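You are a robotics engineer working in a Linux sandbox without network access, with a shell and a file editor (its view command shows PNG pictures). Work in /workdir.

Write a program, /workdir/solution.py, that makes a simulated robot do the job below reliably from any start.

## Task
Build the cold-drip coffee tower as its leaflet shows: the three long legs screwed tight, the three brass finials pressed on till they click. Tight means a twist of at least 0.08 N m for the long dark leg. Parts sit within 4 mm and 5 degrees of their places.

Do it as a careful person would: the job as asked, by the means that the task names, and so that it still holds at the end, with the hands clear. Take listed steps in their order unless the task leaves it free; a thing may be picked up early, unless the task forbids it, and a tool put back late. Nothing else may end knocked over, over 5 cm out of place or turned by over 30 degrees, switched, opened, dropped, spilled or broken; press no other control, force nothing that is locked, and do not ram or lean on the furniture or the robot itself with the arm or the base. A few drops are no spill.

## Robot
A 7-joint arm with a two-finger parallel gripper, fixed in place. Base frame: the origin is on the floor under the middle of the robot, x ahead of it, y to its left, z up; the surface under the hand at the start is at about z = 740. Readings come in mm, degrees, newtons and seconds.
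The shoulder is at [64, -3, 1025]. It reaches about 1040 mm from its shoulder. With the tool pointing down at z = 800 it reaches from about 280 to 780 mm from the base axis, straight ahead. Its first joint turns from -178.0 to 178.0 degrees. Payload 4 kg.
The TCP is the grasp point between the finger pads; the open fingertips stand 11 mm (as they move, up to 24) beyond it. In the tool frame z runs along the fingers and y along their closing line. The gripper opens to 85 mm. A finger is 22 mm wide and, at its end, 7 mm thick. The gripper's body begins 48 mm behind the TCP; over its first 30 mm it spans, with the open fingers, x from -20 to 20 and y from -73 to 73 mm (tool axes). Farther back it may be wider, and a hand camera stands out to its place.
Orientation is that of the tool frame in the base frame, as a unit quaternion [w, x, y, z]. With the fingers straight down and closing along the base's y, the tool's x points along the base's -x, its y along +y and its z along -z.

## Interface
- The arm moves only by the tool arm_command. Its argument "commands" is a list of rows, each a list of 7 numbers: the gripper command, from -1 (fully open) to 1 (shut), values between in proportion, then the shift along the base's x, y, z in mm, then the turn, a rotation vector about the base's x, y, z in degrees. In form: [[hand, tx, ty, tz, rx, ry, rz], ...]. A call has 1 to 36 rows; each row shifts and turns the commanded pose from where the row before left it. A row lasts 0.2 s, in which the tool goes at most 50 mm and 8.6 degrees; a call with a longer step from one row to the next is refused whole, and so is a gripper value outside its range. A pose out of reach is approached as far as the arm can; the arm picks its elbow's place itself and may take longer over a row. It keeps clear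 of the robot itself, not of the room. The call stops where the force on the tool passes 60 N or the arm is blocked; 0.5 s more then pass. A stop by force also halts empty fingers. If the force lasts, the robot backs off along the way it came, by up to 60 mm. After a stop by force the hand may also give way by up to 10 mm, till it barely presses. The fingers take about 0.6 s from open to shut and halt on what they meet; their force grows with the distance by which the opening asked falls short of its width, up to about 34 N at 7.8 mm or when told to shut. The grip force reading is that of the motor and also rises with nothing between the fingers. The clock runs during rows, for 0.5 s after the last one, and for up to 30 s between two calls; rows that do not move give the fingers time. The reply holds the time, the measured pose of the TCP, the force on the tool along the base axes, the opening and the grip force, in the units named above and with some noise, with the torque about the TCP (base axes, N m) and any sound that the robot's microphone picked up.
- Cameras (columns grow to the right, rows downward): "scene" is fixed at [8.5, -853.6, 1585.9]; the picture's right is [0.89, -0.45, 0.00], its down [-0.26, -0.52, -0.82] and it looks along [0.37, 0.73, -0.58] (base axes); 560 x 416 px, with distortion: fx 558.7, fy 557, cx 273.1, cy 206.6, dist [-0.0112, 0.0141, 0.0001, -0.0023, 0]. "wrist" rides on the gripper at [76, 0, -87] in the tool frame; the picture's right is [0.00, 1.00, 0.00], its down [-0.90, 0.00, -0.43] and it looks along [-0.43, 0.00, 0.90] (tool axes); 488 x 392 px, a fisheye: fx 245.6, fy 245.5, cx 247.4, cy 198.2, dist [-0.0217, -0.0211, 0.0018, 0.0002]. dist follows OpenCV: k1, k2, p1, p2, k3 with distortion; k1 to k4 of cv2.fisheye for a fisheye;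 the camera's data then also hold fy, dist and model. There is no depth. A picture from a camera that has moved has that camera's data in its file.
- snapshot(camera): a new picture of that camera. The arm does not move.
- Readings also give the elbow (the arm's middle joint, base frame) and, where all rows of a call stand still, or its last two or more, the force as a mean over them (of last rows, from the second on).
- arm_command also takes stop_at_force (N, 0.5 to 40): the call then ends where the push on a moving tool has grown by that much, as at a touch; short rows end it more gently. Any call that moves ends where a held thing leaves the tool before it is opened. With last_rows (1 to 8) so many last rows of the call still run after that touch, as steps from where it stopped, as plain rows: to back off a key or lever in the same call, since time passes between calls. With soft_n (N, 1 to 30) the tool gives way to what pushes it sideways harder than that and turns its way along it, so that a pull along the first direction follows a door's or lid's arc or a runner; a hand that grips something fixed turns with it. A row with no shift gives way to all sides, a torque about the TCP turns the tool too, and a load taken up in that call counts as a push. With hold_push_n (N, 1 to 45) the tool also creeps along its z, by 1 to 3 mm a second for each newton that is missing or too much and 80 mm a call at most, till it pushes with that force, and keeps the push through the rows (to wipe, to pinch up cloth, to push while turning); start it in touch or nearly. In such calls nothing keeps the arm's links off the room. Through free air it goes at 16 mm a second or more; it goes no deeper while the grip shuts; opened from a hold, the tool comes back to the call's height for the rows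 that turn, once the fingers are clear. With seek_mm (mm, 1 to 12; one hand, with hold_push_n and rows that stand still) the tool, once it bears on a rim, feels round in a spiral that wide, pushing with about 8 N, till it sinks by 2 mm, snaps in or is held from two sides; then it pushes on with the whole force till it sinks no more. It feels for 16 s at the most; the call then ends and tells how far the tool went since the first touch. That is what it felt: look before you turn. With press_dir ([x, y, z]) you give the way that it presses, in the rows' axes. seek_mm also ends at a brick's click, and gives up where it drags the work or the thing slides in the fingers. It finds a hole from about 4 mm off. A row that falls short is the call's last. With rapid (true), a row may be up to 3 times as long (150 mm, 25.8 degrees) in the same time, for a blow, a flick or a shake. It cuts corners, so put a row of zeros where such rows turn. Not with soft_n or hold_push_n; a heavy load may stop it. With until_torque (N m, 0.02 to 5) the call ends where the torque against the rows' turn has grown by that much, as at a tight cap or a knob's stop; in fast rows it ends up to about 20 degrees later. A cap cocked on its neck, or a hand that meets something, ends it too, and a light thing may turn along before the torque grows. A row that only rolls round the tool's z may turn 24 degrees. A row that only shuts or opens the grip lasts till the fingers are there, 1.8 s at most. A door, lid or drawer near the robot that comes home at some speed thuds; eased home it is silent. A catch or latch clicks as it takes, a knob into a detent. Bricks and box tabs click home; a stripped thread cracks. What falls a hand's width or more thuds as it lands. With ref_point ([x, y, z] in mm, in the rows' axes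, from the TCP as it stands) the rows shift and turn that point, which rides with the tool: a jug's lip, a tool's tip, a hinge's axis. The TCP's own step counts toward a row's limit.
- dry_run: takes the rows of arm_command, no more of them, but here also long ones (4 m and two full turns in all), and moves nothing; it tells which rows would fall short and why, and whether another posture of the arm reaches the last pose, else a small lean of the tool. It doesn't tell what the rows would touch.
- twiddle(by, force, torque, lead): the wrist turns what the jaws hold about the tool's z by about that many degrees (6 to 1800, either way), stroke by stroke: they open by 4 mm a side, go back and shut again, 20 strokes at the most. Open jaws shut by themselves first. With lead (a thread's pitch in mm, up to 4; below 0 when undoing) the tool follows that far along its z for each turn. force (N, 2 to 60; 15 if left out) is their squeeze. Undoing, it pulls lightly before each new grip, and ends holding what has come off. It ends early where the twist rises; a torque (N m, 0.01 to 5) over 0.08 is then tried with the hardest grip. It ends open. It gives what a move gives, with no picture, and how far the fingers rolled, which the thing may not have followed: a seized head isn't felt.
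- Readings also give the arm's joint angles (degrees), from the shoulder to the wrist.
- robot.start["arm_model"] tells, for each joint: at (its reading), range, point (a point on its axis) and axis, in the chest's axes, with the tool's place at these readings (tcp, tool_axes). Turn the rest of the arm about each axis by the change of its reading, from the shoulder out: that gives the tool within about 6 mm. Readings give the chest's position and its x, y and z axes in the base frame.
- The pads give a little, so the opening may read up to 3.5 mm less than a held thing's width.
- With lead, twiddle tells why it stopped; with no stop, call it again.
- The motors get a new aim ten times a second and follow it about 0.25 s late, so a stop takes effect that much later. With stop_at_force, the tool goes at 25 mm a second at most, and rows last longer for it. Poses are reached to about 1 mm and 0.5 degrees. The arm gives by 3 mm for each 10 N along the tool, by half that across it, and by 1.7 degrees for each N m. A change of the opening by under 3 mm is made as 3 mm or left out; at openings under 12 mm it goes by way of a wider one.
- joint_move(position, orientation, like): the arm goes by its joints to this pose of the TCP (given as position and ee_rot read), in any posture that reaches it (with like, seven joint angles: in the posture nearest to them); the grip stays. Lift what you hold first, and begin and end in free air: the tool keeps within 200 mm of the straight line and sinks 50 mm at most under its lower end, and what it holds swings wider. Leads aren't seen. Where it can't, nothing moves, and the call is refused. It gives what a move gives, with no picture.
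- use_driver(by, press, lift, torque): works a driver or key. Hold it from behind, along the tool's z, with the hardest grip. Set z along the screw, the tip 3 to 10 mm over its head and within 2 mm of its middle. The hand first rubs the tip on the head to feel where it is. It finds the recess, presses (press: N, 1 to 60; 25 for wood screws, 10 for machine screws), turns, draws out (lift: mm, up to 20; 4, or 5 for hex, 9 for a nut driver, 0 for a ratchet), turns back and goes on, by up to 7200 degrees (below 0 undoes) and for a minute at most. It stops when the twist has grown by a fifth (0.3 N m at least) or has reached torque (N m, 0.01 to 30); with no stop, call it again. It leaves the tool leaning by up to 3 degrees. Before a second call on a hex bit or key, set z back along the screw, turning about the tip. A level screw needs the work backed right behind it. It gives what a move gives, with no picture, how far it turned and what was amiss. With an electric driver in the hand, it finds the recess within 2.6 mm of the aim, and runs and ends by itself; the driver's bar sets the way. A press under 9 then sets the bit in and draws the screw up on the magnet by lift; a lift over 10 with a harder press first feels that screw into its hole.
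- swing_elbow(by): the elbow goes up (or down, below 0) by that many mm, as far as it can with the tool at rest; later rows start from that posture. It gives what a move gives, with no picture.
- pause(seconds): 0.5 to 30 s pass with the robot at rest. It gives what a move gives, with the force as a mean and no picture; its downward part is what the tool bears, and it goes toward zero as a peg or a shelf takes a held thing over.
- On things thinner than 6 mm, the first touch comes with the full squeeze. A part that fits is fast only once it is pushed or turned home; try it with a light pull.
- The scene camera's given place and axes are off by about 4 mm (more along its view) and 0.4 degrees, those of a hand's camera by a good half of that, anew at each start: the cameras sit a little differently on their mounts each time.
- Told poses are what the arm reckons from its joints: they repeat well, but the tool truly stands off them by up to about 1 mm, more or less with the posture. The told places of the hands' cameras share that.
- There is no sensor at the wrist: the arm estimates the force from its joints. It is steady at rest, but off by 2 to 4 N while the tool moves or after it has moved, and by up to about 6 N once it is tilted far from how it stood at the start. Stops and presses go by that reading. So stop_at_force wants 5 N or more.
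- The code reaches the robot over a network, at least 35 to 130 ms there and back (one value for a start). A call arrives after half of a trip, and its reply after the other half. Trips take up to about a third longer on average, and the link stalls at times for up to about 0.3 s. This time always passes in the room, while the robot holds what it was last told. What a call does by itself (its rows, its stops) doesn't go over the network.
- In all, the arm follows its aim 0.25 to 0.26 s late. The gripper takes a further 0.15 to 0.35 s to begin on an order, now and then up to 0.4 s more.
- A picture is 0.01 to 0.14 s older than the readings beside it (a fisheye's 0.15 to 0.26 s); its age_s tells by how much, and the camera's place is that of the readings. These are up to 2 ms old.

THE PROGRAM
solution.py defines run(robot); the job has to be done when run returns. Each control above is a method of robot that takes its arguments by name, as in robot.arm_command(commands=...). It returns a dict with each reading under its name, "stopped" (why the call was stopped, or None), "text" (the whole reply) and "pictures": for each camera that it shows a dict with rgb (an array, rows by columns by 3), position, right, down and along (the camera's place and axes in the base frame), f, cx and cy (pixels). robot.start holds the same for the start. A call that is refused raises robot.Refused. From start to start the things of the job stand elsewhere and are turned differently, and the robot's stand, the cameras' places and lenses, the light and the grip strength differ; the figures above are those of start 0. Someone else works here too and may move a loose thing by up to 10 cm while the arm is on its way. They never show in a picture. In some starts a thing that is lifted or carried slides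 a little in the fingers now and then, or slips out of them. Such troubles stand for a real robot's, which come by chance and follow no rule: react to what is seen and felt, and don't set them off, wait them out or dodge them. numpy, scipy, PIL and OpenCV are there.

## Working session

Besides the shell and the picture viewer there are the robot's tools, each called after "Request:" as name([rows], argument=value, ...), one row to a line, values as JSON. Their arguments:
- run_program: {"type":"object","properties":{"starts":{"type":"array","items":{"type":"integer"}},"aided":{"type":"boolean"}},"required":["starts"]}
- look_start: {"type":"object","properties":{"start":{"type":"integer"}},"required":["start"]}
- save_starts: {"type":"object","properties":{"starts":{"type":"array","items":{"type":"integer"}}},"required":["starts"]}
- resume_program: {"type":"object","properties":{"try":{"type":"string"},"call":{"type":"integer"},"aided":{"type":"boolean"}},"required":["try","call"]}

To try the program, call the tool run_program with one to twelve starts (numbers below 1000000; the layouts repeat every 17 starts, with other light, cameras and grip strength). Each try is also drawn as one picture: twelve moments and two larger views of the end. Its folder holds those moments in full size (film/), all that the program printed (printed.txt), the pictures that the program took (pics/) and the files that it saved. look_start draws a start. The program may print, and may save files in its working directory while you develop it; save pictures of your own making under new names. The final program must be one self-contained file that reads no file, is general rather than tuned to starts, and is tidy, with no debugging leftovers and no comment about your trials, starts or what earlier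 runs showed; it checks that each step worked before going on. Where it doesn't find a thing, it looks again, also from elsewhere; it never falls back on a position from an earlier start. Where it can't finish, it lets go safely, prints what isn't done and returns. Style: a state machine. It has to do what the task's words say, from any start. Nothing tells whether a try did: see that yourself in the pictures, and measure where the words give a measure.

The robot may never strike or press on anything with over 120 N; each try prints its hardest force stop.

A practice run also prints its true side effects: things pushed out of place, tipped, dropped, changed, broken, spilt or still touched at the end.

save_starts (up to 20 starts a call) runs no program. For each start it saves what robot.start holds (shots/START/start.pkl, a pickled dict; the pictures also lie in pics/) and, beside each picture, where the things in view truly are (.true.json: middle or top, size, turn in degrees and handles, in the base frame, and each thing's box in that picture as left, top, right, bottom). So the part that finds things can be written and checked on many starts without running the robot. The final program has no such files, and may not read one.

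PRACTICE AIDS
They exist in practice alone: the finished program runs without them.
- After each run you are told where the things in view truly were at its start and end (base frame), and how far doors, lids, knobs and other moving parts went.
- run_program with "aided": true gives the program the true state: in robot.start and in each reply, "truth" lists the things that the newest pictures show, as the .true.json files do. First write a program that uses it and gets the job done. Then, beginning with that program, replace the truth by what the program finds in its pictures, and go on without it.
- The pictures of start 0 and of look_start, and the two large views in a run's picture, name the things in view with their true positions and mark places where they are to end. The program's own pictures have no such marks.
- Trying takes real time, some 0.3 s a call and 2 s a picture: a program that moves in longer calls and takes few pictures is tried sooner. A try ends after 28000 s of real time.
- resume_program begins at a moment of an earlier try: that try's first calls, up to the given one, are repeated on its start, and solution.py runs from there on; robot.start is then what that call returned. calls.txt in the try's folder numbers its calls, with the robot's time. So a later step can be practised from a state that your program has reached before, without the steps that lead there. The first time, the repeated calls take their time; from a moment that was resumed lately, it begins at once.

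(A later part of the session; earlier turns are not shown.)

```bash
cd /workdir; cat src/c_sight.py
```

```text
# ---------------------------------------------------------------- seeing

def ramp(x, nothing, full):
    return np.clip((x - nothing) / (full - nothing), 0, 1)


def ridge(x):
    return cv2.morphologyEx(x, cv2.MORPH_TOPHAT, cv2.getStructuringElement(cv2.MORPH_ELLIPSE, (13, 13)))


# How much a pixel has of each colour, from log(red / green), log(blue / green) and log(brightness),
# all taken against the green of the table.
COLOURS = {
    "table": lambda r, b, v: ramp(np.hypot(r, b), 0.08, 0.045),
    "red": lambda r, b, v: ramp(r, 0.52, 0.7),
    "blue": lambda r, b, v: ramp(b, 0.2, 0.34) * ramp(r, 0.12, 0.0),
    "green": lambda r, b, v: ramp(-r - b, 0.06, 0.17) * ramp(b, 0.0, -0.03),
    "white": lambda r, b, v: ramp(r, 0.06, 0.11) * ramp(r, 0.29, 0.23) * ramp(b, -0.07, -0.02) * ramp(v, -0.08, 0.1),
    "brass": lambda r, b, v: ramp(b, -0.03, -0.1) * ramp(r, 0.04, 0.1) * ramp(r, 0.42, 0.33),
    "shiny brass": lambda r, b, v: ramp(b, -0.03, -0.1) * ramp(r, 0.42, 0.33),
    "wood": lambda r, b, v: ramp(b, -0.07, -0.13) * ramp(r, 0.16, 0.23) * ramp(r, 0.42, 0.35) * ramp(v, -0.9, -0.6),
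    "walnut": lambda r, b, v: ramp(r, 0.29, 0.36) * ramp(r, 0.8, 0.68) * ramp(v, 0.05, -0.15),
    "grey": lambda r, b, v: ramp(r, 0.05, 0.1) * ramp(r, 0.33, 0.27) * ramp(b, -0.08, -0.01) * ramp(v, 0.25, 0.05),
    "dark": lambda r, b, v: ramp(v, -0.05, -0.3) * ramp(r, 0.12, 0.22),
    "black": lambda r, b, v: ramp(v, -0.55, -0.8) * ramp(r, 0.38, 0.3),
    "glass": lambda r, b, v: ramp(b, 0.04, 0.065) * ramp(r, 0.135, 0.09),
    "wire": lambda r, b, v: ramp(np.maximum(ridge(v), ridge(-v)), 0.08, 0.2),
    "red line": lambda r, b, v: ramp(ridge(r), 0.04, 0.13) * ramp(b, -0.09, -0.03),
    "blue line": lambda r, b, v: ramp(ridge(b - r / 2), 0.05, 0.14) * ramp(b, 0.0, 0.06),
}


def sample(image, pixels, interpolation=cv2.INTER_LINEAR):
    pixels = np.asarray(pixels, np.float32)
    return cv2.remap(image, pixels[..., 0], pixels[..., 1], interpolation)


def opponents(rgb):
    return np.stack([rgb[..., 0] - rgb[..., 1], rgb[..., 2] - rgb[..., 1], rgb.mean(-1)], -1)


class View:
    """One picture of the wrist camera."""

    def __init__(self, picture, table_colour):
        self.picture = picture
        left, _, right = np.linalg.svd(np.array([picture["right"], picture["down"], picture["along"]], float).T)
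        self.told = Pose(picture["position"], left @ right)
        self.camera = self.told
        rgb = picture["rgb"].astype(np.float32)
        soft = cv2.GaussianBlur(rgb, (0, 0), 0.7)
        red, green, blue = soft.transpose(2, 0, 1)
        table = (green > 1.06 * red) & (green > blue) & (green > 50)
        self.table_colour = np.median(soft[table], 0) if table.sum() > 4000 else table_colour
        self.hue = opponents(np.log((soft + 4) / (self.table_colour + 4))).astype(np.float16)
        rows, columns = np.indices(green.shape)
        self.open = np.zeros(green.shape, np.float32)
        self.open[3:-3, 3:-3] = (np.hypot(columns - picture["cx"], rows - picture["cy"]) < 0.96 * picture["f"])[3:-3, 3:-3]
        self.colours = {}

    def mount(self, error):
        """Allows for the camera sitting off its told place by a shift and a turn."""
        self.camera = self.told @ Pose(error[:3], turn(error[3:]))

    def project(self, points, camera=None):
        x, y, z = np.moveaxis((camera or self.camera).inverse()(points), -1, 0)
        radius = np.hypot(x, y) + 1e-9
        angle = np.minimum(np.arctan2(radius, z), 1.5)
        k, square = self.picture["dist"], angle * angle
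        scale = angle * (1 + square * (k[0] + square * (k[1] + square * (k[2] + square * k[3])))) / radius
        return np.stack([self.picture["f"] * x * scale + self.picture["cx"],
                         self.picture["fy"] * y * scale + self.picture["cy"]], -1)

    def hide(self, pose, solids):
        """Marks what these solids cover as unseen."""
        for solid in solids:
            points = pose(solid.skin(6.0))
            points = points[self.camera.inverse()(points)[:, 2] > 25]
            if len(points) > 2:
                hull = cv2.convexHull(np.round(self.project(points)).astype(np.int32))
                cv2.fillConvexPoly(self.open, hull, 0)
                cv2.polylines(self.open, [hull], True, 0, 5)

    def without(self, things):
        """The view with what these things cover marked as unseen."""
        view = copy(self)
        view.open = self.open.copy()
        for thing in things:
            view.hide(thing.pose, thing.kind.solids)
        return view

    def colour(self, name, pixels):
        """How much of that colour there is at the pixels, from 0 to 1."""
        if name.startswith("not "):
            return 1 - self.colour(name[4:], pixels)
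        if name not in self.colours:
            self.colours[name] = np.uint8(255 * COLOURS[name](*self.hue.astype(np.float32).transpose(2, 0, 1)))
        return sample(self.colours[name], pixels) / np.float32(255)

    def shows(self, points):
        return sample(self.open, self.project([points]))[0] > 0.99


class Chart:
    """The colours that several views show on level planes over a square patch of the table."""

    def __init__(self, views, centre, reach, cell=2.0):
        self.views, self.cell, self.layers = views, cell, {}
        count = 4 * int(np.ceil(reach / cell / 2))
        self.xy = self.grid(count) + np.asarray(centre)[:2]

    def grid(self, count):
        steps = (np.arange(count) - (count - 1) / 2) * self.cell
        return np.stack(np.meshgrid(steps, steps, indexing="ij"), -1)

    def layer(self, colour, z):
        """The mean of a colour over the views, and where any view shows that plane."""
        if (colour, z) not in self.layers:
            coarse = cv2.resize(self.xy, None, fx=0.25, fy=0.25)
            points = np.dstack([coarse, np.full(coarse.shape[:2], z)])
            total = weights = 0
            for view in self.views:
                nearness = (400 / np.linalg.norm(points - view.camera.p, axis=-1)) ** 4
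                lookup = cv2.resize(np.dstack([view.project(points), nearness]).astype(np.float32), None, fx=4, fy=4)
                weight = sample(view.open, lookup[..., :2]) * lookup[..., 2]
                total = total + weight * view.colour(colour, lookup[..., :2])
                weights = weights + weight
            seen = (weights > 0.03).astype(np.float32)
            self.layers[colour, z] = np.array([seen * total / (weights + 1e-6), seen])
        return self.layers[colour, z]

    def likeness(self, kind, z, yaw):
        """For each cell, how well a thing of that kind standing there would explain the colours; 1 is very well."""
        likeness = 1.0
        for colour, height, region, share in kind.clues:
            kernel = region(self.grid(2 * int((kind.reach + 36) / self.cell) + 1) @ turn(UP * yaw)[:2, :2])
            margin = min(np.argmax(edge) for edge in (kernel.any(0), kernel.any(1), kernel.any(0)[::-1], kernel.any(1)[::-1]))
            kernel = kernel[margin:len(kernel) - margin, margin:len(kernel) - margin].astype(np.float32)
            likeness = likeness * agreement(*(cv2.filter2D(plane, -1, kernel / kernel.sum(), borderType=cv2.BORDER_CONSTANT)
                                              for plane in self.layer(colour, z + height)), share)
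        return likeness

    def paint_likeness(self, kind, pose):
        """The same for a part in any pose, shifted from the origin to each cell."""
        likeness = 1.0
        for colour, points, share in PAINT[kind]:
            cells = np.round(pose(points) / self.cell).astype(int)
            total = sum(np.roll(self.layer(colour, k * self.cell), (-i, -j), (1, 2)) for i, j, k in cells)
            likeness = likeness * agreement(*total / len(cells), share)
        return likeness

    def peaks(self, poses, scores, count, apart, allowed):
        """The likeliest places, as (likeness, pose), from a map of scores for each pose."""
        best, which = np.zeros(self.xy.shape[:2]), np.zeros(self.xy.shape[:2], int)
        for k, score in enumerate(scores):
            which[score > best] = k
            best = np.maximum(best, score)
        best, found = best * allowed, []
        for _ in range(count):
            cell = np.unravel_index(best.argmax(), best.shape)
            found.append((float(best[cell]), poses[which[cell]].moved((*self.xy[cell], 0))))
            best = best * (np.linalg.norm(self.xy - self.xy[cell], axis=-1) > apart)
        return found

    def find(self, kind, count=1, z=None, yaws=None, allowed=True):
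        z = kind.rests_at if z is None else z
        yaws = np.arange(0.0, max(kind.turns, 1), 6.0) if yaws is None else yaws
        return self.peaks([standing(0, 0, z, yaw) for yaw in yaws], (self.likeness(kind, z, yaw) for yaw in yaws),
                          count, kind.reach + 8, allowed)

    def find_fallen(self, kind, poses, count=1, allowed=True, earlier=None):
        """The same for parts in any of the poses; what looked like one in the `earlier` chart does not count."""
        def news(pose):
            old = cv2.dilate(earlier.paint_likeness(kind, pose), np.ones((3, 3))) if earlier else 0
            return self.paint_likeness(kind, pose) - old
        return self.peaks(poses, map(news, poses), count, 30, allowed)


def agreement(amount, seen, share):
    """About 1 where the amount of a colour reaches the share that it should have of what is seen."""
    met = np.maximum(amount, 0) / np.maximum(seen, 0.5) / share
    return np.minimum(met, 0.8 + 0.2 * met)


def blocked(points, eye, things):
    """Which of the points are hidden from the eye by the things."""
    steps = np.r_[2:60:2.5, 60:240:5]
    rays = points[:, None] + unit(eye - points)[:, None] * steps[:, None]
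    low, high = rays.min((0, 1)) - 120, rays.max((0, 1)) + 120
    hidden = np.zeros(len(points), bool)
    for thing in things:
        if (thing.pose.p > low).all() and (thing.pose.p < high).all():
            local = thing.pose.inverse()(rays)
            for solid in thing.kind.solids:
                hidden |= solid.hides(local).any(1)
    return hidden


def find_edges(view, pixels, normals, colour, search):
    """How far along each normal the edge of that colour lies, in pixels, and whether there is one."""
    steps = np.arange(-search - 5, search + 5.1, 0.5)
    line = pixels[:, None] + steps[:, None] * normals[:, None]
    along = normals[:, None, ::-1] * (1, -1)
    level = np.mean([sample(view.picture["rgb"], line + k * along, cv2.INTER_CUBIC) for k in (-1, 0, 1)], 0) / view.table_colour
    contrast = opponents(np.log(level + 0.05) if colour == "shiny brass" else level) * (1, 1, 0.35)
    member = np.mean([view.colour(colour, line + k * along) for k in (-1, 0, 1)], 0)
    if colour.endswith("line"):
        tint = contrast[..., 0] if colour == "red line" else contrast[..., 1] - contrast[..., 0] / 2
        strength = np.maximum(gaussian_filter1d(tint, 3) - gaussian_filter1d(tint, 8), 0)
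        belief = member
    else:
        strength = np.linalg.norm(gaussian_filter1d(contrast, 1.6, axis=1, order=1), axis=2)
        belief = np.maximum(np.roll(member, 4, 1) - np.roll(member, -4, 1), 0)
    peak = (strength >= np.roll(strength, 1, 1)) & (strength > np.roll(strength, -1, 1)) & (np.abs(steps) <= search)
    best = (peak * (belief + 0.15) * np.sqrt(strength) * (1 - 0.3 * (steps / (search + 5)) ** 2)).argmax(1)
    best, row = np.clip(best, 1, len(steps) - 2), np.arange(len(pixels))
    before, at, after = (strength[row, best + k] for k in (-1, 0, 1))
    offsets = steps[best] + 0.25 * (before - after) / np.minimum(before - 2 * at + after, -1e-9)
    found = peak[row, best] & (at > np.where(belief[row, best] > 0.25, 0.004, 0.015))
    return np.where(found, offsets, 0.0), found


@dataclass
class Match:
    """What fitting outlines to pictures gave: the things' shift, the camera's, and the points looked for and met."""
    change: Pose
    mount: np.ndarray
    shown: int
    met: int
    closeness: float

    def reaches(self, share=0.5):
        return self.met >= max(10, share * self.shown)


def match(views, things, others, pivot, spread, searches=(8, 5, 3, 2), mount_spread=(0,) * 6):
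    """Shifts and turns a group of things about `pivot` till their outlines lie on the edges in the views.

    `spread` tells how far the group may be off, along and about the pivot's axes.
    """
    spread = np.r_[spread, mount_spread, 0.3]
    free, x = np.flatnonzero(spread), np.zeros(13)

    def change(state):
        return pivot @ Pose(state[:3], turn(state[3:6])) @ pivot.inverse()

    def pixels_of(view, points, state):
        return view.project(change(state)(points), view.camera @ Pose(state[6:9], turn(state[9:12])))

    for search in searches:
        slopes, offsets, shown = [np.zeros((0, len(free)))], [[]], 0
        for view in views:
            eye = change(x).inverse()(view.camera.p)
            for thing in things:
                for outline in thing.kind.outlines:
                    points, along, out = outline.edge(thing.pose.inverse()(eye))
                    if not len(points):
                        continue
                    points, along, out = thing.pose(points), along @ thing.pose.R.T, out @ thing.pose.R.T
                    pixels = pixels_of(view, points, x)
                    normals = unit(pixels_of(view, points + 0.1 * along, x) - pixels)[:, ::-1] * (1, -1)
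                    normals *= np.sign(((pixels_of(view, points + 0.1 * out, x) - pixels) * normals).sum(1))[:, None]
                    visible = sample(view.open, pixels[None])[0] > 0.99
                    if visible.any():
                        visible &= ~blocked(points + out, eye, [t for t in (*things, *others) if t is not thing])
                    offset, found = find_edges(view, pixels, normals, outline.colour, search)
                    slope = [((pixels_of(view, points, x + 0.01 * step) - pixels) * normals).sum(1) / 0.01
                             for step in np.eye(13)[free[:-1]]]
                    swells = np.full(len(points), float(not isinstance(outline, Band)))
                    slopes.append(np.array([*slope, swells]).T[visible & found])
                    offsets.append((offset - swells * x[12])[visible & found])
                    shown += int(visible.sum())
        slopes, offsets, step = np.vstack(slopes), np.concatenate(offsets), np.zeros(len(free))
        for scale in np.linspace(search / 2, max(0.5, search / 6), 6):
            weighted = slopes.T / (1 + ((offsets - slopes @ step) / scale) ** 2)
            step = np.linalg.solve(weighted @ slopes + np.diag(spread[free] ** -2.0),
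                                   weighted @ offsets - x[free] / spread[free] ** 2)
        x[free] += step
    misses = np.abs(offsets - slopes @ step)
    return Match(change(x), x[6:12], shown, int((misses < 1.0).sum()), float(np.exp(-misses ** 2 / 0.8).sum()))
```

```bash
cd /workdir; cat src/d_arm.py src/e_scene.py
```

```text
# ---------------------------------------------------------------- moving

SHOULDER = np.array([60.0, 0.0, 1025.0])
UPPER_ARM, FOREARM, WRIST_TO_TCP = 420.8, 314.3, 309.5
CAMERA = np.array([76.0, 0.0, -87.0])
WIDE_OPEN = 85.0
CARRYING, EMPTY_HANDED = 27.0, 135.0


def posture(position, axes):
    """The seven joint angles, with the elbow up, for tool positions and axes (which broadcast)."""
    wrist = position - WRIST_TO_TCP * axes[..., 2] - SHOULDER
    distance, azimuth = np.linalg.norm(wrist, axis=-1), bearing(wrist)
    elbow = np.arccos(np.clip((distance ** 2 - UPPER_ARM ** 2 - FOREARM ** 2) / (2 * UPPER_ARM * FOREARM), -1, 1))
    shoulder = np.arccos(wrist[..., 2] / distance) - np.arctan2(FOREARM * np.sin(elbow), UPPER_ARM + FOREARM * np.cos(elbow))
    forearm = heading(azimuth) * np.sin(shoulder + elbow)[..., None] + UP * np.cos(shoulder + elbow)[..., None]
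    side = heading(azimuth + 90)
    x, z, under = axes[..., 0], axes[..., 2], np.cross(side, forearm)
    twist = np.arctan2(-(z * side).sum(-1), (z * under).sum(-1))
    bend = np.arccos(np.clip((z * forearm).sum(-1), -1, 1))
    hinge = side * np.cos(twist)[..., None] + under * np.sin(twist)[..., None]
    roll = np.arctan2((x * hinge).sum(-1), (x * np.cross(z, hinge)).sum(-1))
    return np.stack([azimuth, *np.degrees([shoulder, 0 * elbow, elbow, twist, bend, roll])], -1)


def slack(position, axes):
    """By how many degrees the tightest joint stays inside its working range; below 0 is out of reach."""
    _, _, _, elbow, twist, bend, roll = np.moveaxis(posture(position, axes), -1, 0)
    return np.min([elbow - 22, 138 - elbow, 112 - bend, bend - 12, 120 - np.abs(twist), 168 - np.abs(roll)], axis=0)


def forearm_skin(positions, axes):
    """Points on the underside of the forearm, for each tool pose."""
    azimuth, shoulder = posture(positions, axes).T[:2]
    pitch = np.radians(shoulder)[:, None]
    elbow = SHOULDER + UPPER_ARM * (heading(azimuth) * np.sin(pitch) + UP * np.cos(pitch))
    wrist = positions - WRIST_TO_TCP * axes[:, :, 2]
    side = heading(azimuth + 90)
    under = unit(np.cross(side, wrist - elbow))
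    return np.stack([wrist + share * (elbow - wrist) + 58 * (side * x + under * y)
                     for share in np.linspace(0, 0.8, 12) for x, y, _ in heading(np.arange(0, 181, 30))], 1)


def gaps(points, things):
    """For each solid of the things: how far points (..., N, 3) lie beside it and above it."""
    middle = points.mean(-2)[..., :2]
    for thing in things:
        for pose, solid in thing.obstacles():
            if solid.beside(pose.inverse()(np.insert(middle, 2, pose.p[2], axis=-1))).min() < 190:
                local = pose.inverse()(points)
                yield solid.beside(local), local[..., 2] - solid.high


def crowding(points, things):
    """A cost for how near the points come to things; 100 or more where they would touch."""
    cost = np.zeros(points.shape[:-2])
    for beside, above in gaps(points, things):
        gap = np.maximum(beside, above).min(-1)
        cost += 6 * np.maximum(1 - gap / 18, 0) ** 2 + 100 * (gap < 2.4)
    return cost


def pose_costs(poses, body, things, rise=0.0):
    """How unfit each tool pose is, for reach (also when raised by `rise`) and for room; 100 or more is impossible."""
    places, axes = np.array([pose.p for pose in poses]), np.array([pose.R for pose in poses])
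    room = np.minimum(slack(places, axes), slack(places + rise * UP, axes))
    cost = 100.0 * (room < 1) + 3 * np.maximum(1 - room / 22, 0) ** 2 + (posture(places, axes)[:, 6] / 100) ** 2
    usable = cost < 100
    if usable.any():
        places, axes = places[usable], axes[usable]
        points = places[:, None] + body @ axes.transpose(0, 2, 1)
        cost[usable] += (crowding(points, things) + crowding(forearm_skin(places, axes), things)
                         + 100 * (points[..., 2].min(1) < TABLE + 0.5))
    return cost


def split_axes(pose):
    """A tool pose as distance and azimuth from the shoulder, roll, and the swing of the fingers off the vertical."""
    azimuth = bearing(pose.p - SHOULDER)
    axes = turn(-UP * azimuth) @ pose.R
    swing = unit(np.cross(-UP, axes[:, 2])) * np.degrees(np.arccos(np.clip(-axes[2, 2], -1, 1)))
    return np.r_[np.linalg.norm((pose.p - SHOULDER)[:2]), azimuth, bearing((turn(-swing) @ axes)[:, 0]), swing]


def route(start, goal, body, things, floor):
    """Poses that take `body` (points in the tool's frame) over the things to `goal`, `floor` or more over the table.

    None if there are none.
    """
    if slack(goal.p, goal.R) < -10:
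        return None
    first, last = split_axes(start), split_axes(goal)
    count = int(max(np.linalg.norm(goal.p - start.p) / 14, np.linalg.norm((last - first)[2:]) / 5, 3)) + 1
    index = np.arange(count)
    for inward in (0, 70, 140, 210):
        course = first + np.outer(index / index[-1], last - first)
        course[:, 0] -= inward * np.sin(np.pi * index / index[-1]).clip(0) ** 0.6
        places = SHOULDER * (1, 1, 0) + heading(course[:, 1]) * course[:, :1]
        axes = np.array([turn(UP * c[1]) @ turn(c[3:]) @ pointing_down(c[2]) for c in course])
        points = places[:, None] + body @ axes.transpose(0, 2, 1)
        lowest = points[..., 2].min(1)
        needed = TABLE + 15 - lowest
        for beside, above in gaps(points, things):
            needed = np.maximum(needed, np.where(beside < 12, 14 - above, 0).max(1))
        wished = np.maximum(needed, TABLE + floor - lowest)
        wished = (wished - 20 * np.maximum(np.abs(index[:, None] - index) - 2, 0)).max(1)
        wished = np.max([wished, start.p[2] - 20 * index, goal.p[2] - 20 * index[::-1]], 0)
        levels = wished[:, None] - np.arange(0, 300, 5)
        possible = (slack(places[:, None] + levels[..., None] * UP, axes[:, None]) > 0) & (levels >= needed[:, None])
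        if possible[1:].any(1).all():
            heights = np.where(possible.any(1), levels[index, possible.argmax(1)], start.p[2])
            return [Pose(place + z * UP, R) for place, z, R in zip(places, heights, axes)] + [goal]
    return None


class Arm:
    """The robot's controls, with the latest reading and what it has heard."""

    def __init__(self, robot):
        self.robot, self.reading = robot, robot.start
        self.asked = WIDE_OPEN
        self.heard = ""

    @property
    def pose(self):
        w, x, y, z = self.reading["ee_rot"]
        return Pose(self.reading["position"], Rotation.from_quat([x, y, z, w]).as_matrix())

    @property
    def opening(self):
        return self.reading["opening"]

    @property
    def force(self):
        return np.array(self.reading["wrist_force"])

    def note(self, reading):
        self.reading = reading
        self.heard += str(reading.get("heard") or "")

    def send(self, steps, **options):
        """Runs steps of shift and turn with the grip as it is; tells why they were stopped, if they were."""
        hand = float(np.clip(1 - 2 * self.asked / WIDE_OPEN, -1, 1))
        rows = [[hand, *map(float, step)] for step in steps]
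        for first in range(0, len(rows), 36):
            self.note(self.robot.arm_command(commands=rows[first:first + 36], **options))
            if self.reading["stopped"]:
                break
        return self.reading["stopped"]

    def rest(self, rows=2, **options):
        return self.send(np.zeros((rows, 6)), **options)

    def grip(self, opening):
        self.asked = min(opening, WIDE_OPEN)
        self.rest(1)

    def steps_to(self, poses, pace):
        """Steps through the poses, with a halt at each sharp corner."""
        steps, here, direction = [], self.pose, np.zeros(3)
        for pose in poses:
            step = np.r_[pose.p - here.p, turn_vector(pose.R @ here.R.T)]
            if steps and unit(step[:3]) @ direction < 0.7:
                steps.append(np.zeros(6))
            count = int(max(np.linalg.norm(step[:3]) / pace, np.linalg.norm(step[3:]) / 8)) + 1
            steps += [step / count] * count
            here, direction = pose, unit(step[:3])
        return steps

    def follow(self, poses, pace=30.0):
        """Moves through free air."""
        if self.send(self.steps_to(poses, pace) + [np.zeros(6)]):
            raise Trouble(f"the arm was stopped on its way: {self.reading['stopped']}")
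        if np.linalg.norm(self.pose.p - poses[-1].p) > 12:
            raise Trouble("the arm fell short of its aim")

    def rise(self, height, pace=15.0):
        """Goes straight up, by that much or as far as the arm reaches."""
        here, heights = self.pose, np.linspace(0, height, 12)
        within = slack(here.p + np.outer(heights, UP), here.R) > -3
        self.follow([here.moved(heights[within].max(initial=0) * UP)], pace)

    def settle(self, target, point=(0, 0, 0)):
        """Corrects till that point of the tool's frame is where it would be with the tool at `target`."""
        for _ in range(8):
            error, twist = target(point) - self.pose(point), turn_vector(target.R @ self.pose.R.T)
            askew = np.linalg.norm(twist) > 0.6
            if np.linalg.norm(error * (1, 1, 0.4)) < 0.35 and not askew:
                return
            step = np.r_[target.p - self.pose.p, twist] if askew else np.r_[error, 0, 0, 0]
            count = int(max(np.linalg.norm(step[:3]) / 15, np.linalg.norm(step[3:]) / 5)) + 1
            self.send([step * (1.0 if count > 1 else 0.7) / count] * count + [np.zeros(6)])

    def feel(self, shift, force=7.0, pace=1.0):
        """Moves by `shift` or till something is touched; tells whether it was."""
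        count = int(np.linalg.norm(shift) / pace) + 1
        return bool(self.send([np.r_[np.asarray(shift) / count, 0, 0, 0]] * count, stop_at_force=force))

    def press(self, force):
        self.rest(8, hold_push_n=force, press_dir=[0, 0, -1])

    def ease_off(self):
        """Takes back what the arm still presses down with."""
        self.send([(0, 0, 0.3 * max(self.force[2] - 2, 0), 0, 0, 0)])

    def twiddle(self, angle, torque):
        """Turns what stands between the fingers down its thread; tells how far, and whether the twist rose."""
        self.note(self.robot.twiddle(by=angle, force=20, torque=torque, lead=1.0))
        self.asked = self.opening
        return self.reading["fingers rolled"], "twist" in str(self.reading["stopped"])

    def raise_elbow(self):
        if abs(self.reading["joint angles"][2]) > 20:
            self.note(self.robot.swing_elbow(by=300))

    def unfold(self, pose):
        """Goes by the joints to the pose, in the posture that the rest of the job uses."""
        x, y, z, w = Rotation.from_matrix(pose.R).as_quat().tolist()
        self.note(self.robot.joint_move(position=pose.p.tolist(), orientation=[w, x, y, z],
                                        like=posture(pose.p, pose.R).tolist()))


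# ---------------------------------------------------------------- the tower, and what is where

@dataclass
class Step:
    """A part, its place in the base's frame, how deep it goes into its seat, and the step whose part seats it."""
    kind: Kind
    place: tuple
    entry: float
    host: int = None


STEPS = [
    *(Step(LEG, (*stud, 23), 12) for stud in STUDS),
    Step(BEAKER, (0, 0, 23), 8),
    Step(RED_LID, (0, 0, 92), 6, 3),
    Step(PLATE, (0, 0, 138), 26),
    Step(CYLINDER, (0, 0, 126), 20, 5),
    Step(FILTER, (0, 0, 130), 54, 6),
    *(Step(POST, (*stud, 146), 18, k) for k, stud in enumerate(STUDS)),
    Step(PLATE, (0, 0, 231), 19),
    *(Step(FINIAL, (*stud, 239.5), 11, 8 + k) for k, stud in enumerate(STUDS)),
    Step(TANK, (0, 0, 223), 16, 11),
    Step(BLUE_LID, (0, 0, 297), 6, 15),
    Step(VALVE, (0, 0, 224.5), 88, 16),
]


def overlap(part, things):
    """The share of a part's skin that would lie well inside the table or inside the things."""
    skin = part.skin
    inside = skin[:, 2] < TABLE - 3
    for thing in things:
        for solid in thing.kind.solids:
            inside |= solid.hides(thing.pose.inverse()(skin), 3)
    return inside.mean()


class Scene:
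    """The base, the parts built onto it, those still loose, and the other things on the table."""

    def __init__(self):
        self.base, self.built, self.loose, self.others = None, [], [], []
        self.table, self.first_views, self.ghosts, self.barred = None, [], [], []
        self.upset = {}  # the kinds of which a part has got away, each with where it was last known to be

    @property
    def tower(self):
        return [self.base, *self.built] if self.base else []

    @property
    def step(self):
        return STEPS[len(self.built)]

    @property
    def host(self):
        return None if self.step.host is None else self.built[self.step.host]

    def things(self, but=()):
        return [thing for thing in self.tower + self.loose + self.others if thing not in but]

    def seat(self):
        """Where the next part belongs."""
        pose = self.base.pose @ Pose(self.step.place)
        if not self.host:
            return pose
        return pose.moved((self.host.pose.p - pose.p) * (1, 1, 0) * (0.5 if self.host.kind is PLATE else 1))

    def lacks(self, kind):
        """How many parts of that kind are neither built in nor known."""
        return sum(step.kind is kind for step in STEPS) - sum(thing.kind is kind for thing in self.things())

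    def wants(self, part):
        """Whether a part of that kind is lacking, and this one is not known already."""
        known = [thing for thing in self.things() if thing.kind is part.kind]
        return self.lacks(part.kind) > 0 and all(np.linalg.norm(thing.middle - part.middle) > 12 for thing in known)

    def fit(self, views, group, spread, searches=(9, 5, 3, 2), pivot=None, others=None):
        """Fits the outlines of a group of things, with a wide search and with a narrow one, and keeps the better."""
        last = group[-1]
        spread = np.multiply(spread, (1, 1, 1, 1, 1, len(group) > 1 or last.kind.turns > 0 or 45 < last.pose.tilt < 135))
        return max((match(views, group, others or self.things(but=group), pivot or standing(*last.middle), spread, way)
                    for way in (searches, (3, 2, 2))), key=lambda result: result.met)

    def refine(self, views, thing, spread=(8, 8, 0, 0, 0, 4), searches=(9, 5, 3, 2), share=0.5):
        """Moves a thing to where the views show it; tells whether they show that share of its outline."""
        result = self.fit(views, [thing], spread, searches)
        if result.reaches(share):
            thing.pose = result.change @ thing.pose
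        return result.reaches(share)

    def follow_tower(self, views, searches=(9, 5, 3, 2)):
        """Moves the tower to where the views show its upper parts; tells whether they do."""
        level = max(thing.pose.p[2] for thing in self.tower) - 100
        upper = [thing for thing in self.tower if thing.pose.p[2] + thing.kind.height > level]
        result = self.fit(views, upper, (8, 8, 0, 0, 0, 4), searches)
        if result.reaches():
            for thing in self.tower:
                thing.pose = result.change @ thing.pose
        return result.reaches()

    def find_tower(self, views):
        """Searches the views for the tower, by its top plate or else by its base."""
        top = [thing for thing in self.tower if thing.kind in (BASE, PLATE)][-1]
        likeness, pose = Chart(views, top.pose.p, 260, 3.0).find(top.kind, z=top.pose.p[2])[0]
        if likeness < 0.3:
            return False
        change = pose @ top.pose.inverse()
        for thing in self.tower:
            thing.pose = change @ thing.pose
        return self.follow_tower(views, (14, 9, 5, 3, 2))

    def room(self, xy, but=()):
        """How far places on the table lie from all known things."""
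        return np.min([thing.beside(xy) for thing in self.things(but)], axis=0)

    def vacant(self, xy, kind, holders):
        """Which places within reach are neither taken by a known thing nor have been searched in vain for that kind."""
        vacant = (self.room(xy, but=holders) > 4) & (np.linalg.norm(xy - SHOULDER[:2], axis=-1) < 830) & self.on_table(xy)
        for ghost in self.ghosts:
            vacant &= (ghost.kind is not kind) | (np.linalg.norm(xy - ghost.mark[:2], axis=-1) > 16)
        return vacant

    def nearest_views(self, views, thing):
        showing = [view for view in views if view.shows([thing.middle])[0]]
        return sorted(showing, key=lambda view: np.linalg.norm(view.camera.p - thing.middle))[:3]

    def find_others(self, views):
        """Finds the rack, the stand and the leaflet, and notes where the table is bare."""
        self.table = Chart(views, self.base.pose.p, 600, 4.0)
        facing = self.base.pose.yaw + np.arange(-30, 31, 3)
        for kind, yaws in ((RACK, None), (STAND, None), (LEAFLET, facing)):
            likeness, pose = self.table.find(kind, yaws=yaws)[0]
            if likeness > 0.4:
                self.others = [thing for thing in self.others if thing.kind is not kind] + [Thing(kind, pose)]
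                self.refine(self.nearest_views(views, self.others[-1]), self.others[-1], share=0.38)

    def lose(self, part):
        self.loose = [thing for thing in self.loose if thing is not part]
        self.upset[part.kind] = part.middle

    def rule_out(self, part):
        """Notes that a closer look has not shown the part where it was thought to be."""
        self.lose(part)
        self.ghosts.append(part)

    def take_stock(self, views):
        """Forgets the loose things that the views show to be gone, and searches them for those that are lacking."""
        for thing in self.loose:
            result = self.fit(self.nearest_views(views, thing), [thing], (4, 4, 0, 0, 0, 2))
            if result.shown >= 25 and not result.reaches(0.38):
                self.lose(thing)
        for kind in self.upset:
            for _ in range(self.lacks(kind)):
                self.find_fallen(views, kind)
        self.find_missing(views)

    def find_missing(self, views):
        """Searches the views for the parts that are neither built in nor known."""
        views = [view.without(thing for thing in self.built if thing.kind in (PLATE, LEG, POST)) for view in views]
        fine, coarse = (Chart(views, self.base.pose.p, 560, cell) for cell in (2.0, 4.0))
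        for kind in (PLATE, LEG, POST, VALVE, RED_LID, BLUE_LID, CYLINDER, FILTER, BEAKER, TANK, FINIAL):
            wanted = self.lacks(kind)
            if wanted <= 0:
                continue
            chart = coarse if kind is PLATE else fine
            holders = [thing for thing in self.others if (kind, thing.kind) in ((LEG, RACK), (POST, RACK), (VALVE, STAND))]
            for likeness, pose in chart.find(kind, wanted + 2, allowed=self.vacant(chart.xy, kind, holders)):
                thing = Thing(kind, pose)
                if (likeness > 0.3 and self.refine(self.nearest_views(views, thing), thing, searches=(6, 4, 2), share=0.38)
                        and self.wants(thing)):
                    self.loose.append(thing)

    def boards(self):
        """The flat things that a part can fall onto, each with the height of its top."""
        return {thing: thing.pose.p[2] + BOARDS[thing.kind] for thing in self.things()
                if thing.kind in BOARDS and thing.pose.tilt < 5}

    def identify(self, views, part):
        """Finds which way up a part is that may have fallen; tells how well the views agree with that, up to 1."""
        kind, boards = part.kind, self.boards()
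        if not views:
            return 0.0
        mark, size = part.mark, max(kind.height, kind.reach)
        chart = Chart(views, mark, size + 40, 1.5)
        levels = {TABLE} | {top for board, top in boards.items() if board is not part
                            and board.kind.solids[0].beside(board.pose.inverse()(mark)) < 0.7 * size}
        at_rest = (0, *TILTS[kind])
        propped = PROPPED if self.room(mark[:2], but=[part]) < size + 5 else ()
        nearby = np.linalg.norm(chart.xy - mark[:2], axis=-1) < 25
        guesses = []
        for tilt, level in product((*at_rest, *propped), levels):
            poses = attitudes(kind, tilt, level, 5 if tilt in at_rest else 9)
            for sector in np.array_split(poses, min(len(poses), 8)):
                likeness, pose = chart.find_fallen(kind, sector, allowed=nearby)[0]
                guesses.append((likeness * (1 if tilt in at_rest else 0.85), pose, tilt in at_rest))
        guesses.sort(key=lambda guess: -guess[0])
        results, others = [], self.things(but=[part])
        for likeness, pose, rests in guesses[:32]:
            trial = Thing(replace(kind, outlines=kind.outlines + ENDS.get(kind, [])), pose)
            if likeness >= 0.6 * guesses[0][0]:
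                for weight, spread in ((1.0, (4, 4, 0, 0, 0, 8)), (0.85, (4, 4, 4, 5, 5, 8)))[not rests:1 + bool(propped)]:
                    result = self.fit(views, [trial], spread, others=others)
                    trial.pose = result.change @ trial.pose
                    fitting = result.closeness / (result.shown + 10) / (1 + 10 * overlap(trial, others))
                    results.append((weight * np.sqrt(likeness) * fitting, trial.pose))
        score, part.pose = max(results, key=lambda result: result[0])
        part.straighten()
        return score

    def on_table(self, xy):
        """Which places lie within the table's outline."""
        bare = cv2.erode(np.uint8(self.table.layer("table", TABLE)[0] > 0.7), np.ones((7, 7)))
        return Delaunay(self.table.xy[bare > 0][::7]).find_simplex(xy) >= 0

    def find_fallen(self, views, kind):
        """Searches the views for a part that has got away, among what was not there at the start."""
        boards = self.boards()
        masked = [view.without(thing for thing in self.built + self.loose if thing not in boards) for view in views]
        areas = [(self.base.pose.p, 560, (TABLE, TABLE + 20))]
        areas += [(board.pose.p, 120, (top,)) for board, top in boards.items() if top > TABLE + 40]
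        guesses = []
        for centre, reach, levels in areas:
            chart, earlier = (Chart(some, centre, reach, 3.0) for some in (masked, self.first_views))
            poses = [pose for tilt, level in product((0, *TILTS[kind]), levels) for pose in attitudes(kind, tilt, level, 7.5)]
            holders = self.built + [board for board in boards if board.kind is not kind]
            expected = 1 / (1 + (np.linalg.norm(chart.xy - self.upset[kind][:2], axis=-1) / 350) ** 2)
            guesses += chart.find_fallen(kind, poses, 3, expected * self.vacant(chart.xy, kind, holders), earlier)
        guesses = [guess for guess in sorted(guesses, key=lambda guess: -guess[0])[:3] if guess[0] > 0.1]
        parts = [Thing(kind, pose) for _, pose in guesses]
        scores = [self.identify(self.nearest_views(views, part), part) * np.sqrt(likeness) * self.wants(part)
                  for part, (likeness, _) in zip(parts, guesses)]
        if max(scores, default=0) > 0.2:
            self.loose.append(parts[np.argmax(scores)])

    def free_spots(self, part, lying=False):
        """Bare places on the table that are well within reach, the best first."""
        xy, reach = self.table.xy, max(part.kind.reach, lying * part.kind.height / 2)
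        room, distance = self.room(xy, but=[part]) - reach, np.linalg.norm(xy - SHOULDER[:2], axis=-1)
        seen_bare = np.maximum(self.table.layer("table", TABLE)[0], part.beside(xy) < 12)
        bare, wider = (cv2.blur(seen_bare, (size, size)) for size in (int(reach / 2 + 15 - 8 * lying), 55))
        cost = (np.linalg.norm(xy - part.middle[:2], axis=-1) / 10 + np.maximum(80 - room, 0) + 60 * (1 - wider)
                + np.abs(distance - distance.clip(350 if part.upright else 540, 600)) + 1000 * ((bare < 0.9) | (room < 20)))
        for _ in range(6):
            if cost.min() < 1000:
                spot = xy[np.unravel_index(cost.argmin(), cost.shape)]
                cost = cost + 1000 * (np.linalg.norm(xy - spot, axis=-1) < 70)
                yield standing(*spot, TABLE)
```

```bash
cd /workdir; cat src/f_plan.py
```

```text
# ---------------------------------------------------------------- choosing a grip

ALL_ROUND = tuple(range(0, 360, 15))
LEANS = (0, 8, -8, 15, -15, 22, -22, 30, -30, 38, -38, 45, -45, 53, -53, 60)
HEADROOM, SLIDE, ASKEW = 35.0, 18.0, 13.0
TOPPLING = 72.0  # a lid let go at this tilt falls right side up


@dataclass
class Grip:
    """A way to hold a thing at some tilt: its point between the pads, and how far under that the fingertips go."""
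    middle: tuple
    depth: float
    width: float
    play: float = 18.0
    yaws: tuple = ALL_ROUND
    cost: float = 0.0
    tilt: float = 0.0
    aside: float = 0.0

    def tool(self, yaw, lean):
        """The tool's pose in the thing's frame, with the pads' lowest corner at that depth and their width centred."""
        axes, a, side = pointing_down(yaw, lean), np.radians(abs(lean)) + 1e-9, 1 if lean >= 0 else -1
        behind = self.depth * np.tan(a)
        ahead = min(self.depth / np.tan(a), 22 / np.cos(a) - behind)
        corner = -self.depth * UP + heading(yaw) * (self.aside - side * (ahead - behind) / 2)
        return tipped(-self.tilt).moved(self.middle) @ Pose(corner - axes @ (-11 * side, 0, fingertips(self.width)), axes)


def along(heights, depth, width, play=18.0):
    return [Grip((0, 0, z), depth, width, play, cost=0.7 * k) for k, z in enumerate(heights)]


GRIPS = {
    LEG: along([98], 19, 18, 20), POST: along([68], 19, 18, 20), BEAKER: along([64], 12, 57.5), TANK: along([69], 12, 60),
    CYLINDER: along([45], 15, 46), RED_LID: along([12], 4.5, 57.5), BLUE_LID: along([12], 4.5, 60),
    FILTER: along([63], 6, 13, 20), VALVE: along([98], 7, 18, 20),
    FINIAL: along([9], 6.4, 19, 16) + [Grip((0, 0, 9), 5.8, 19, 12, cost=9, aside=aside) for aside in (-6, 0, 6)],
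    PLATE: [Grip((0, y, 4), depth, 52, 14, (yaw,), cost) for y in (-48.2, 48.2) for yaw in (0, 180)
            for depth, cost in ((8, 0.0), (3, 4.0))] + [Grip((-35.6, 0, 5), 4.3, 28, 12, (yaw,), 3.0) for yaw in (90, 270)],
}
LYING_GRIPS = {
    LEG: along([80, 55, 100, 25], 7.5, 18, 14), POST: along([55, 70, 35, 18], 7.5, 18, 14), BEAKER: along([48, 30], 12, 57.5),
    TANK: along([52, 34], 12, 60), CYLINDER: along([46], 10, 46), FILTER: along([63], 5, 13, 14),
    FINIAL: along([12], 7.5, 18.5, 14), VALVE: along([96], 7.5, 18, 14),
}
INVERTED_GRIPS = {
    BEAKER: along([20], 12, 57.5), TANK: along([26], 12, 60), CYLINDER: along([9], 8, 46), FINIAL: along([7], 7, 18.5, 14),
    RED_LID: along([10.5], 3.5, 57.5), BLUE_LID: along([10.5], 3.5, 60),
}


def grips_for(part):
    tilt = part.pose.tilt
    if part.upright:
        return GRIPS[part.kind]
    table, yaws = (LYING_GRIPS, (0,)) if tilt < 135 else (INVERTED_GRIPS, ALL_ROUND)
    sides = (0, 180, 90, 270) if part.kind is FINIAL and tilt < 135 else (0, 180)
    grips = [replace(grip, tilt=tilt, yaws=np.add(yaws, side)) for grip in table.get(part.kind, ()) for side in sides]
    return [replace(grip, depth=grip.depth - 2.3) if part.pose(grip.middle)[2] > TABLE + 15 else grip for grip in grips]


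@dataclass
class Plan:
    """The grip, the tool's pose in the part's frame, and the part's pose in the frame of the place that it goes to."""
    grip: Grip
    tool: Pose
    rest: Pose


def barred(scene, tool):
    """A cost for a way down on which the fingers have met something before."""
    return 100.0 * any(np.linalg.norm(tool.p - other.p) < 30 and np.linalg.norm(turn_vector(tool.R @ other.R.T)) < 25
                       for other in scene.barred)


def clutter(scene, part, grip, tool):
    """A cost for a way down where the table beside a plate was not seen to be bare."""
    if part.kind is not PLATE:
        return 0.0
    outward = unit(part.pose.R @ np.multiply(grip.middle, (1, 1, 0)))
    spot = tool((0, 0, fingertips(grip.width))) + outward * (grip.width / 2 + grip.play / 2 + 6)
    near = np.linalg.norm(scene.table.xy - spot[:2], axis=-1) < 8
    return 6.0 * (scene.table.layer("table", TABLE + 4)[0][near].sum() < 0.25 * near.sum())


def hover(part, grip):
    """The way from the grip up to where the fingers are over the part."""
    return (part.skin[:, 2].max() - part.pose(grip.middle)[2] + grip.depth + 15) * UP


def laden(part, hold, opening):
    """Points on the hand and on the part in it, also where the part would be after sliding in the fingers."""
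    skin = skin_of(part.kind.solids)
    return np.vstack([skin_of(hand_solids(opening)), hold(skin), hold(skin - SLIDE * UP)])


def pick_costs(part, grip, lean, things):
    tools = [grip.tool(yaw, lean) for yaw in grip.yaws]
    points = tools[0].inverse()(skin_of(part.kind.solids, 4.0))
    if not part.upright and any(solid.hides(points).any() for solid in hand_solids(grip.width + 3)):
        return np.full(len(tools), 100.0)
    return pose_costs([part.pose @ tool for tool in tools], skin_of(hand_solids(grip.width + grip.play)), things,
                      hover(part, grip)[2] + 5)


def boxed_in(scene, part):
    """Whether the tower, as it will stand when the part's turn comes, keeps the hand off the part."""
    before = STEPS[:max(k for k, step in enumerate(STEPS) if step.kind is part.kind)]
    tower = [scene.base] + [Thing(step.kind, scene.base.pose @ Pose(step.place)) for step in before]
    return not any(pick_costs(part, grip, lean, tower + scene.others).min() < 9 for lean in LEANS[:9] for grip in grips_for(part))


def make_plan(scene, part, place, rests, entry=0.0):
    """The best way to take a part to a place, in one of the poses `rests`; None if there is none."""
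    everything = scene.things(but=[part])
    things = [thing for thing in everything if not (entry and thing is scene.host and thing.kind in (BEAKER, TANK))]
    nearby = [thing for thing in things if np.linalg.norm((thing.middle - part.middle)[:2]) < 180]
    options = []
    for lean, grip in product(LEANS, grips_for(part)):
        if options and min(option[0] for option in options) < abs(lean) / 8 + grip.cost:
            continue
        tools = [grip.tool(yaw, lean) for yaw in grip.yaws]
        ends = [rest @ tools[0] for rest in rests]
        slant = max(abs(lean), 180 - ends[0].tilt)
        if slant > 63:
            continue
        picks = pick_costs(part, grip, lean, things if np.linalg.norm(part.pose.p - place.p) < 10 else everything)
        if picks.min() >= 100:
            continue
        places = pose_costs([place @ end for end in ends], skin_of(hand_solids(grip.width + 10)), things,
                            HEADROOM + max(entry, part.kind.height - grip.middle[2]))
        for tool, pick in zip(tools, picks):
            cost = pick + places.min() + grip.cost + slant / 8
            cost += clutter(scene, part, grip, part.pose @ tool) + barred(scene, part.pose @ tool)
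            if cost < 100:
                cost += 3 * blocked(part.middle[None], (part.pose @ tool)(CAMERA) + hover(part, grip), nearby)[0]
                options.append((cost, Plan(grip, tool, ends[places.argmin()] @ tool.inverse())))
    for _, plan in sorted(options, key=lambda option: option[0])[:12]:
        above = (place @ plan.rest @ plan.tool).moved((entry + HEADROOM) * UP)
        if route(part.pose @ plan.tool, above, laden(part, plan.tool.inverse(), plan.grip.width), everything, CARRYING):
            return plan
    return None


def plan_to_seat(scene, part):
    """A part that is picked up lying is held askew, and so let go a little over its seat."""
    rests = [standing(0, 0, 0, spin) for spin in ((0,) if part.kind.turns else ALL_ROUND)]
    return make_plan(scene, part, scene.seat().moved(0 if part.upright else ASKEW * UP), rests, scene.step.entry)


def can_be_stood_up(part, things):
    """Whether the hand can come at a lying part from its top end, with the camera uppermost."""
    return pick_costs(part, replace(grips_for(part)[0], yaws=(180,)), 45, things).min() < 4


def plan_to_table(scene, part):
    """A free spot and a plan that put the part down upright, or else lying so that it can be stood up next."""
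    kind, things = part.kind, scene.things(but=[part])
    if all(pick_costs(part, grip, lean, things).min() >= 100 for lean in LEANS for grip in grips_for(part)):
        return None, None
    tilts = [0] if part.pose.tilt < 135 and kind is not VALVE else []
    if not part.upright:
        tilts.append(TILTS[kind][0] if kind in LYING_GRIPS else TOPPLING)
    for tilt, spot in ((tilt, spot) for tilt in tilts for spot in scene.free_spots(part, tilt > 0)):
        rests = [kind.resting(tilt, yaw) for yaw in ALL_ROUND]
        if tilt in TILTS[kind]:
            rests = [rest for rest in rests if can_be_stood_up(Thing(kind, spot @ rest), things)]
        elif boxed_in(scene, Thing(kind, spot)):
            continue
        plan = make_plan(scene, part, spot.moved((8 if tilt else 4) * UP), rests) if rests else None
        if plan:
            return spot, plan
    return None, None


def way_out(scene, part, direction):
    """How far the part has to go that way to lie in the open and in reach; infinite if it would run into something."""
    things, skin = scene.things(but=[part]), part.skin
    limit = overlap(part, things) + 0.01
    for length in range(10, 170, 10):
        if overlap(Thing(part.kind, part.pose.moved(length * direction + UP)), things) > limit:
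            break
        places = (skin + length * direction)[:, :2]
        if (length >= 40 and scene.room(places, but=[part]).min() > 30 and scene.on_table(places + 25 * direction[:2]).all()
                and 300 < np.linalg.norm(places.mean(0) - SHOULDER[:2]) < 720):
            return length
    return np.inf


def plan_push(scene, part):
    """Where the shut fingers start, and the stroke with which they push the part into the open; None if there is none."""
    things, skin, hand = scene.things(but=[part]), part.skin, skin_of(hand_solids(0))
    leans = list(product(range(0, 360, 30), (0, 15, 30, 45, 60)))
    tools = [Pose((0, 0, 0), pointing_down(*lean)) @ Pose((0, 0, -fingertips(0))) for lean in leans]
    tools = [tool.moved(-tool(hand)[:, 2].min() * UP) for tool in tools]
    for length, way in sorted((way_out(scene, part, heading(way)), way) for way in ALL_ROUND):
        if length == np.inf:
            break
        direction, shift = heading(way), (length + 8) * heading(way)
        in_line = skin[np.abs((skin - part.middle) @ heading(way + 90)) < 11]
        behind = part.middle + (((in_line - part.middle) @ direction).min() - 17) * direction
        for height in np.arange(in_line[:, 2].min() + 4, in_line[:, 2].max() - 5, 8)[:4]:
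            starts = [tool.moved((*behind[:2], height)) for tool in tools]
            costs = pose_costs(starts, hand, things + [part], 40) + [lean / 8 for _, lean in leans]
            for k in np.argsort(costs)[:8]:
                stroke = [starts[k].moved(share * shift) for share in (0.25, 0.5, 0.75, 1.0)]
                if costs[k] + barred(scene, starts[k]) + pose_costs(stroke, hand, things).max() < 60:
                    return starts[k], shift
    return None
```

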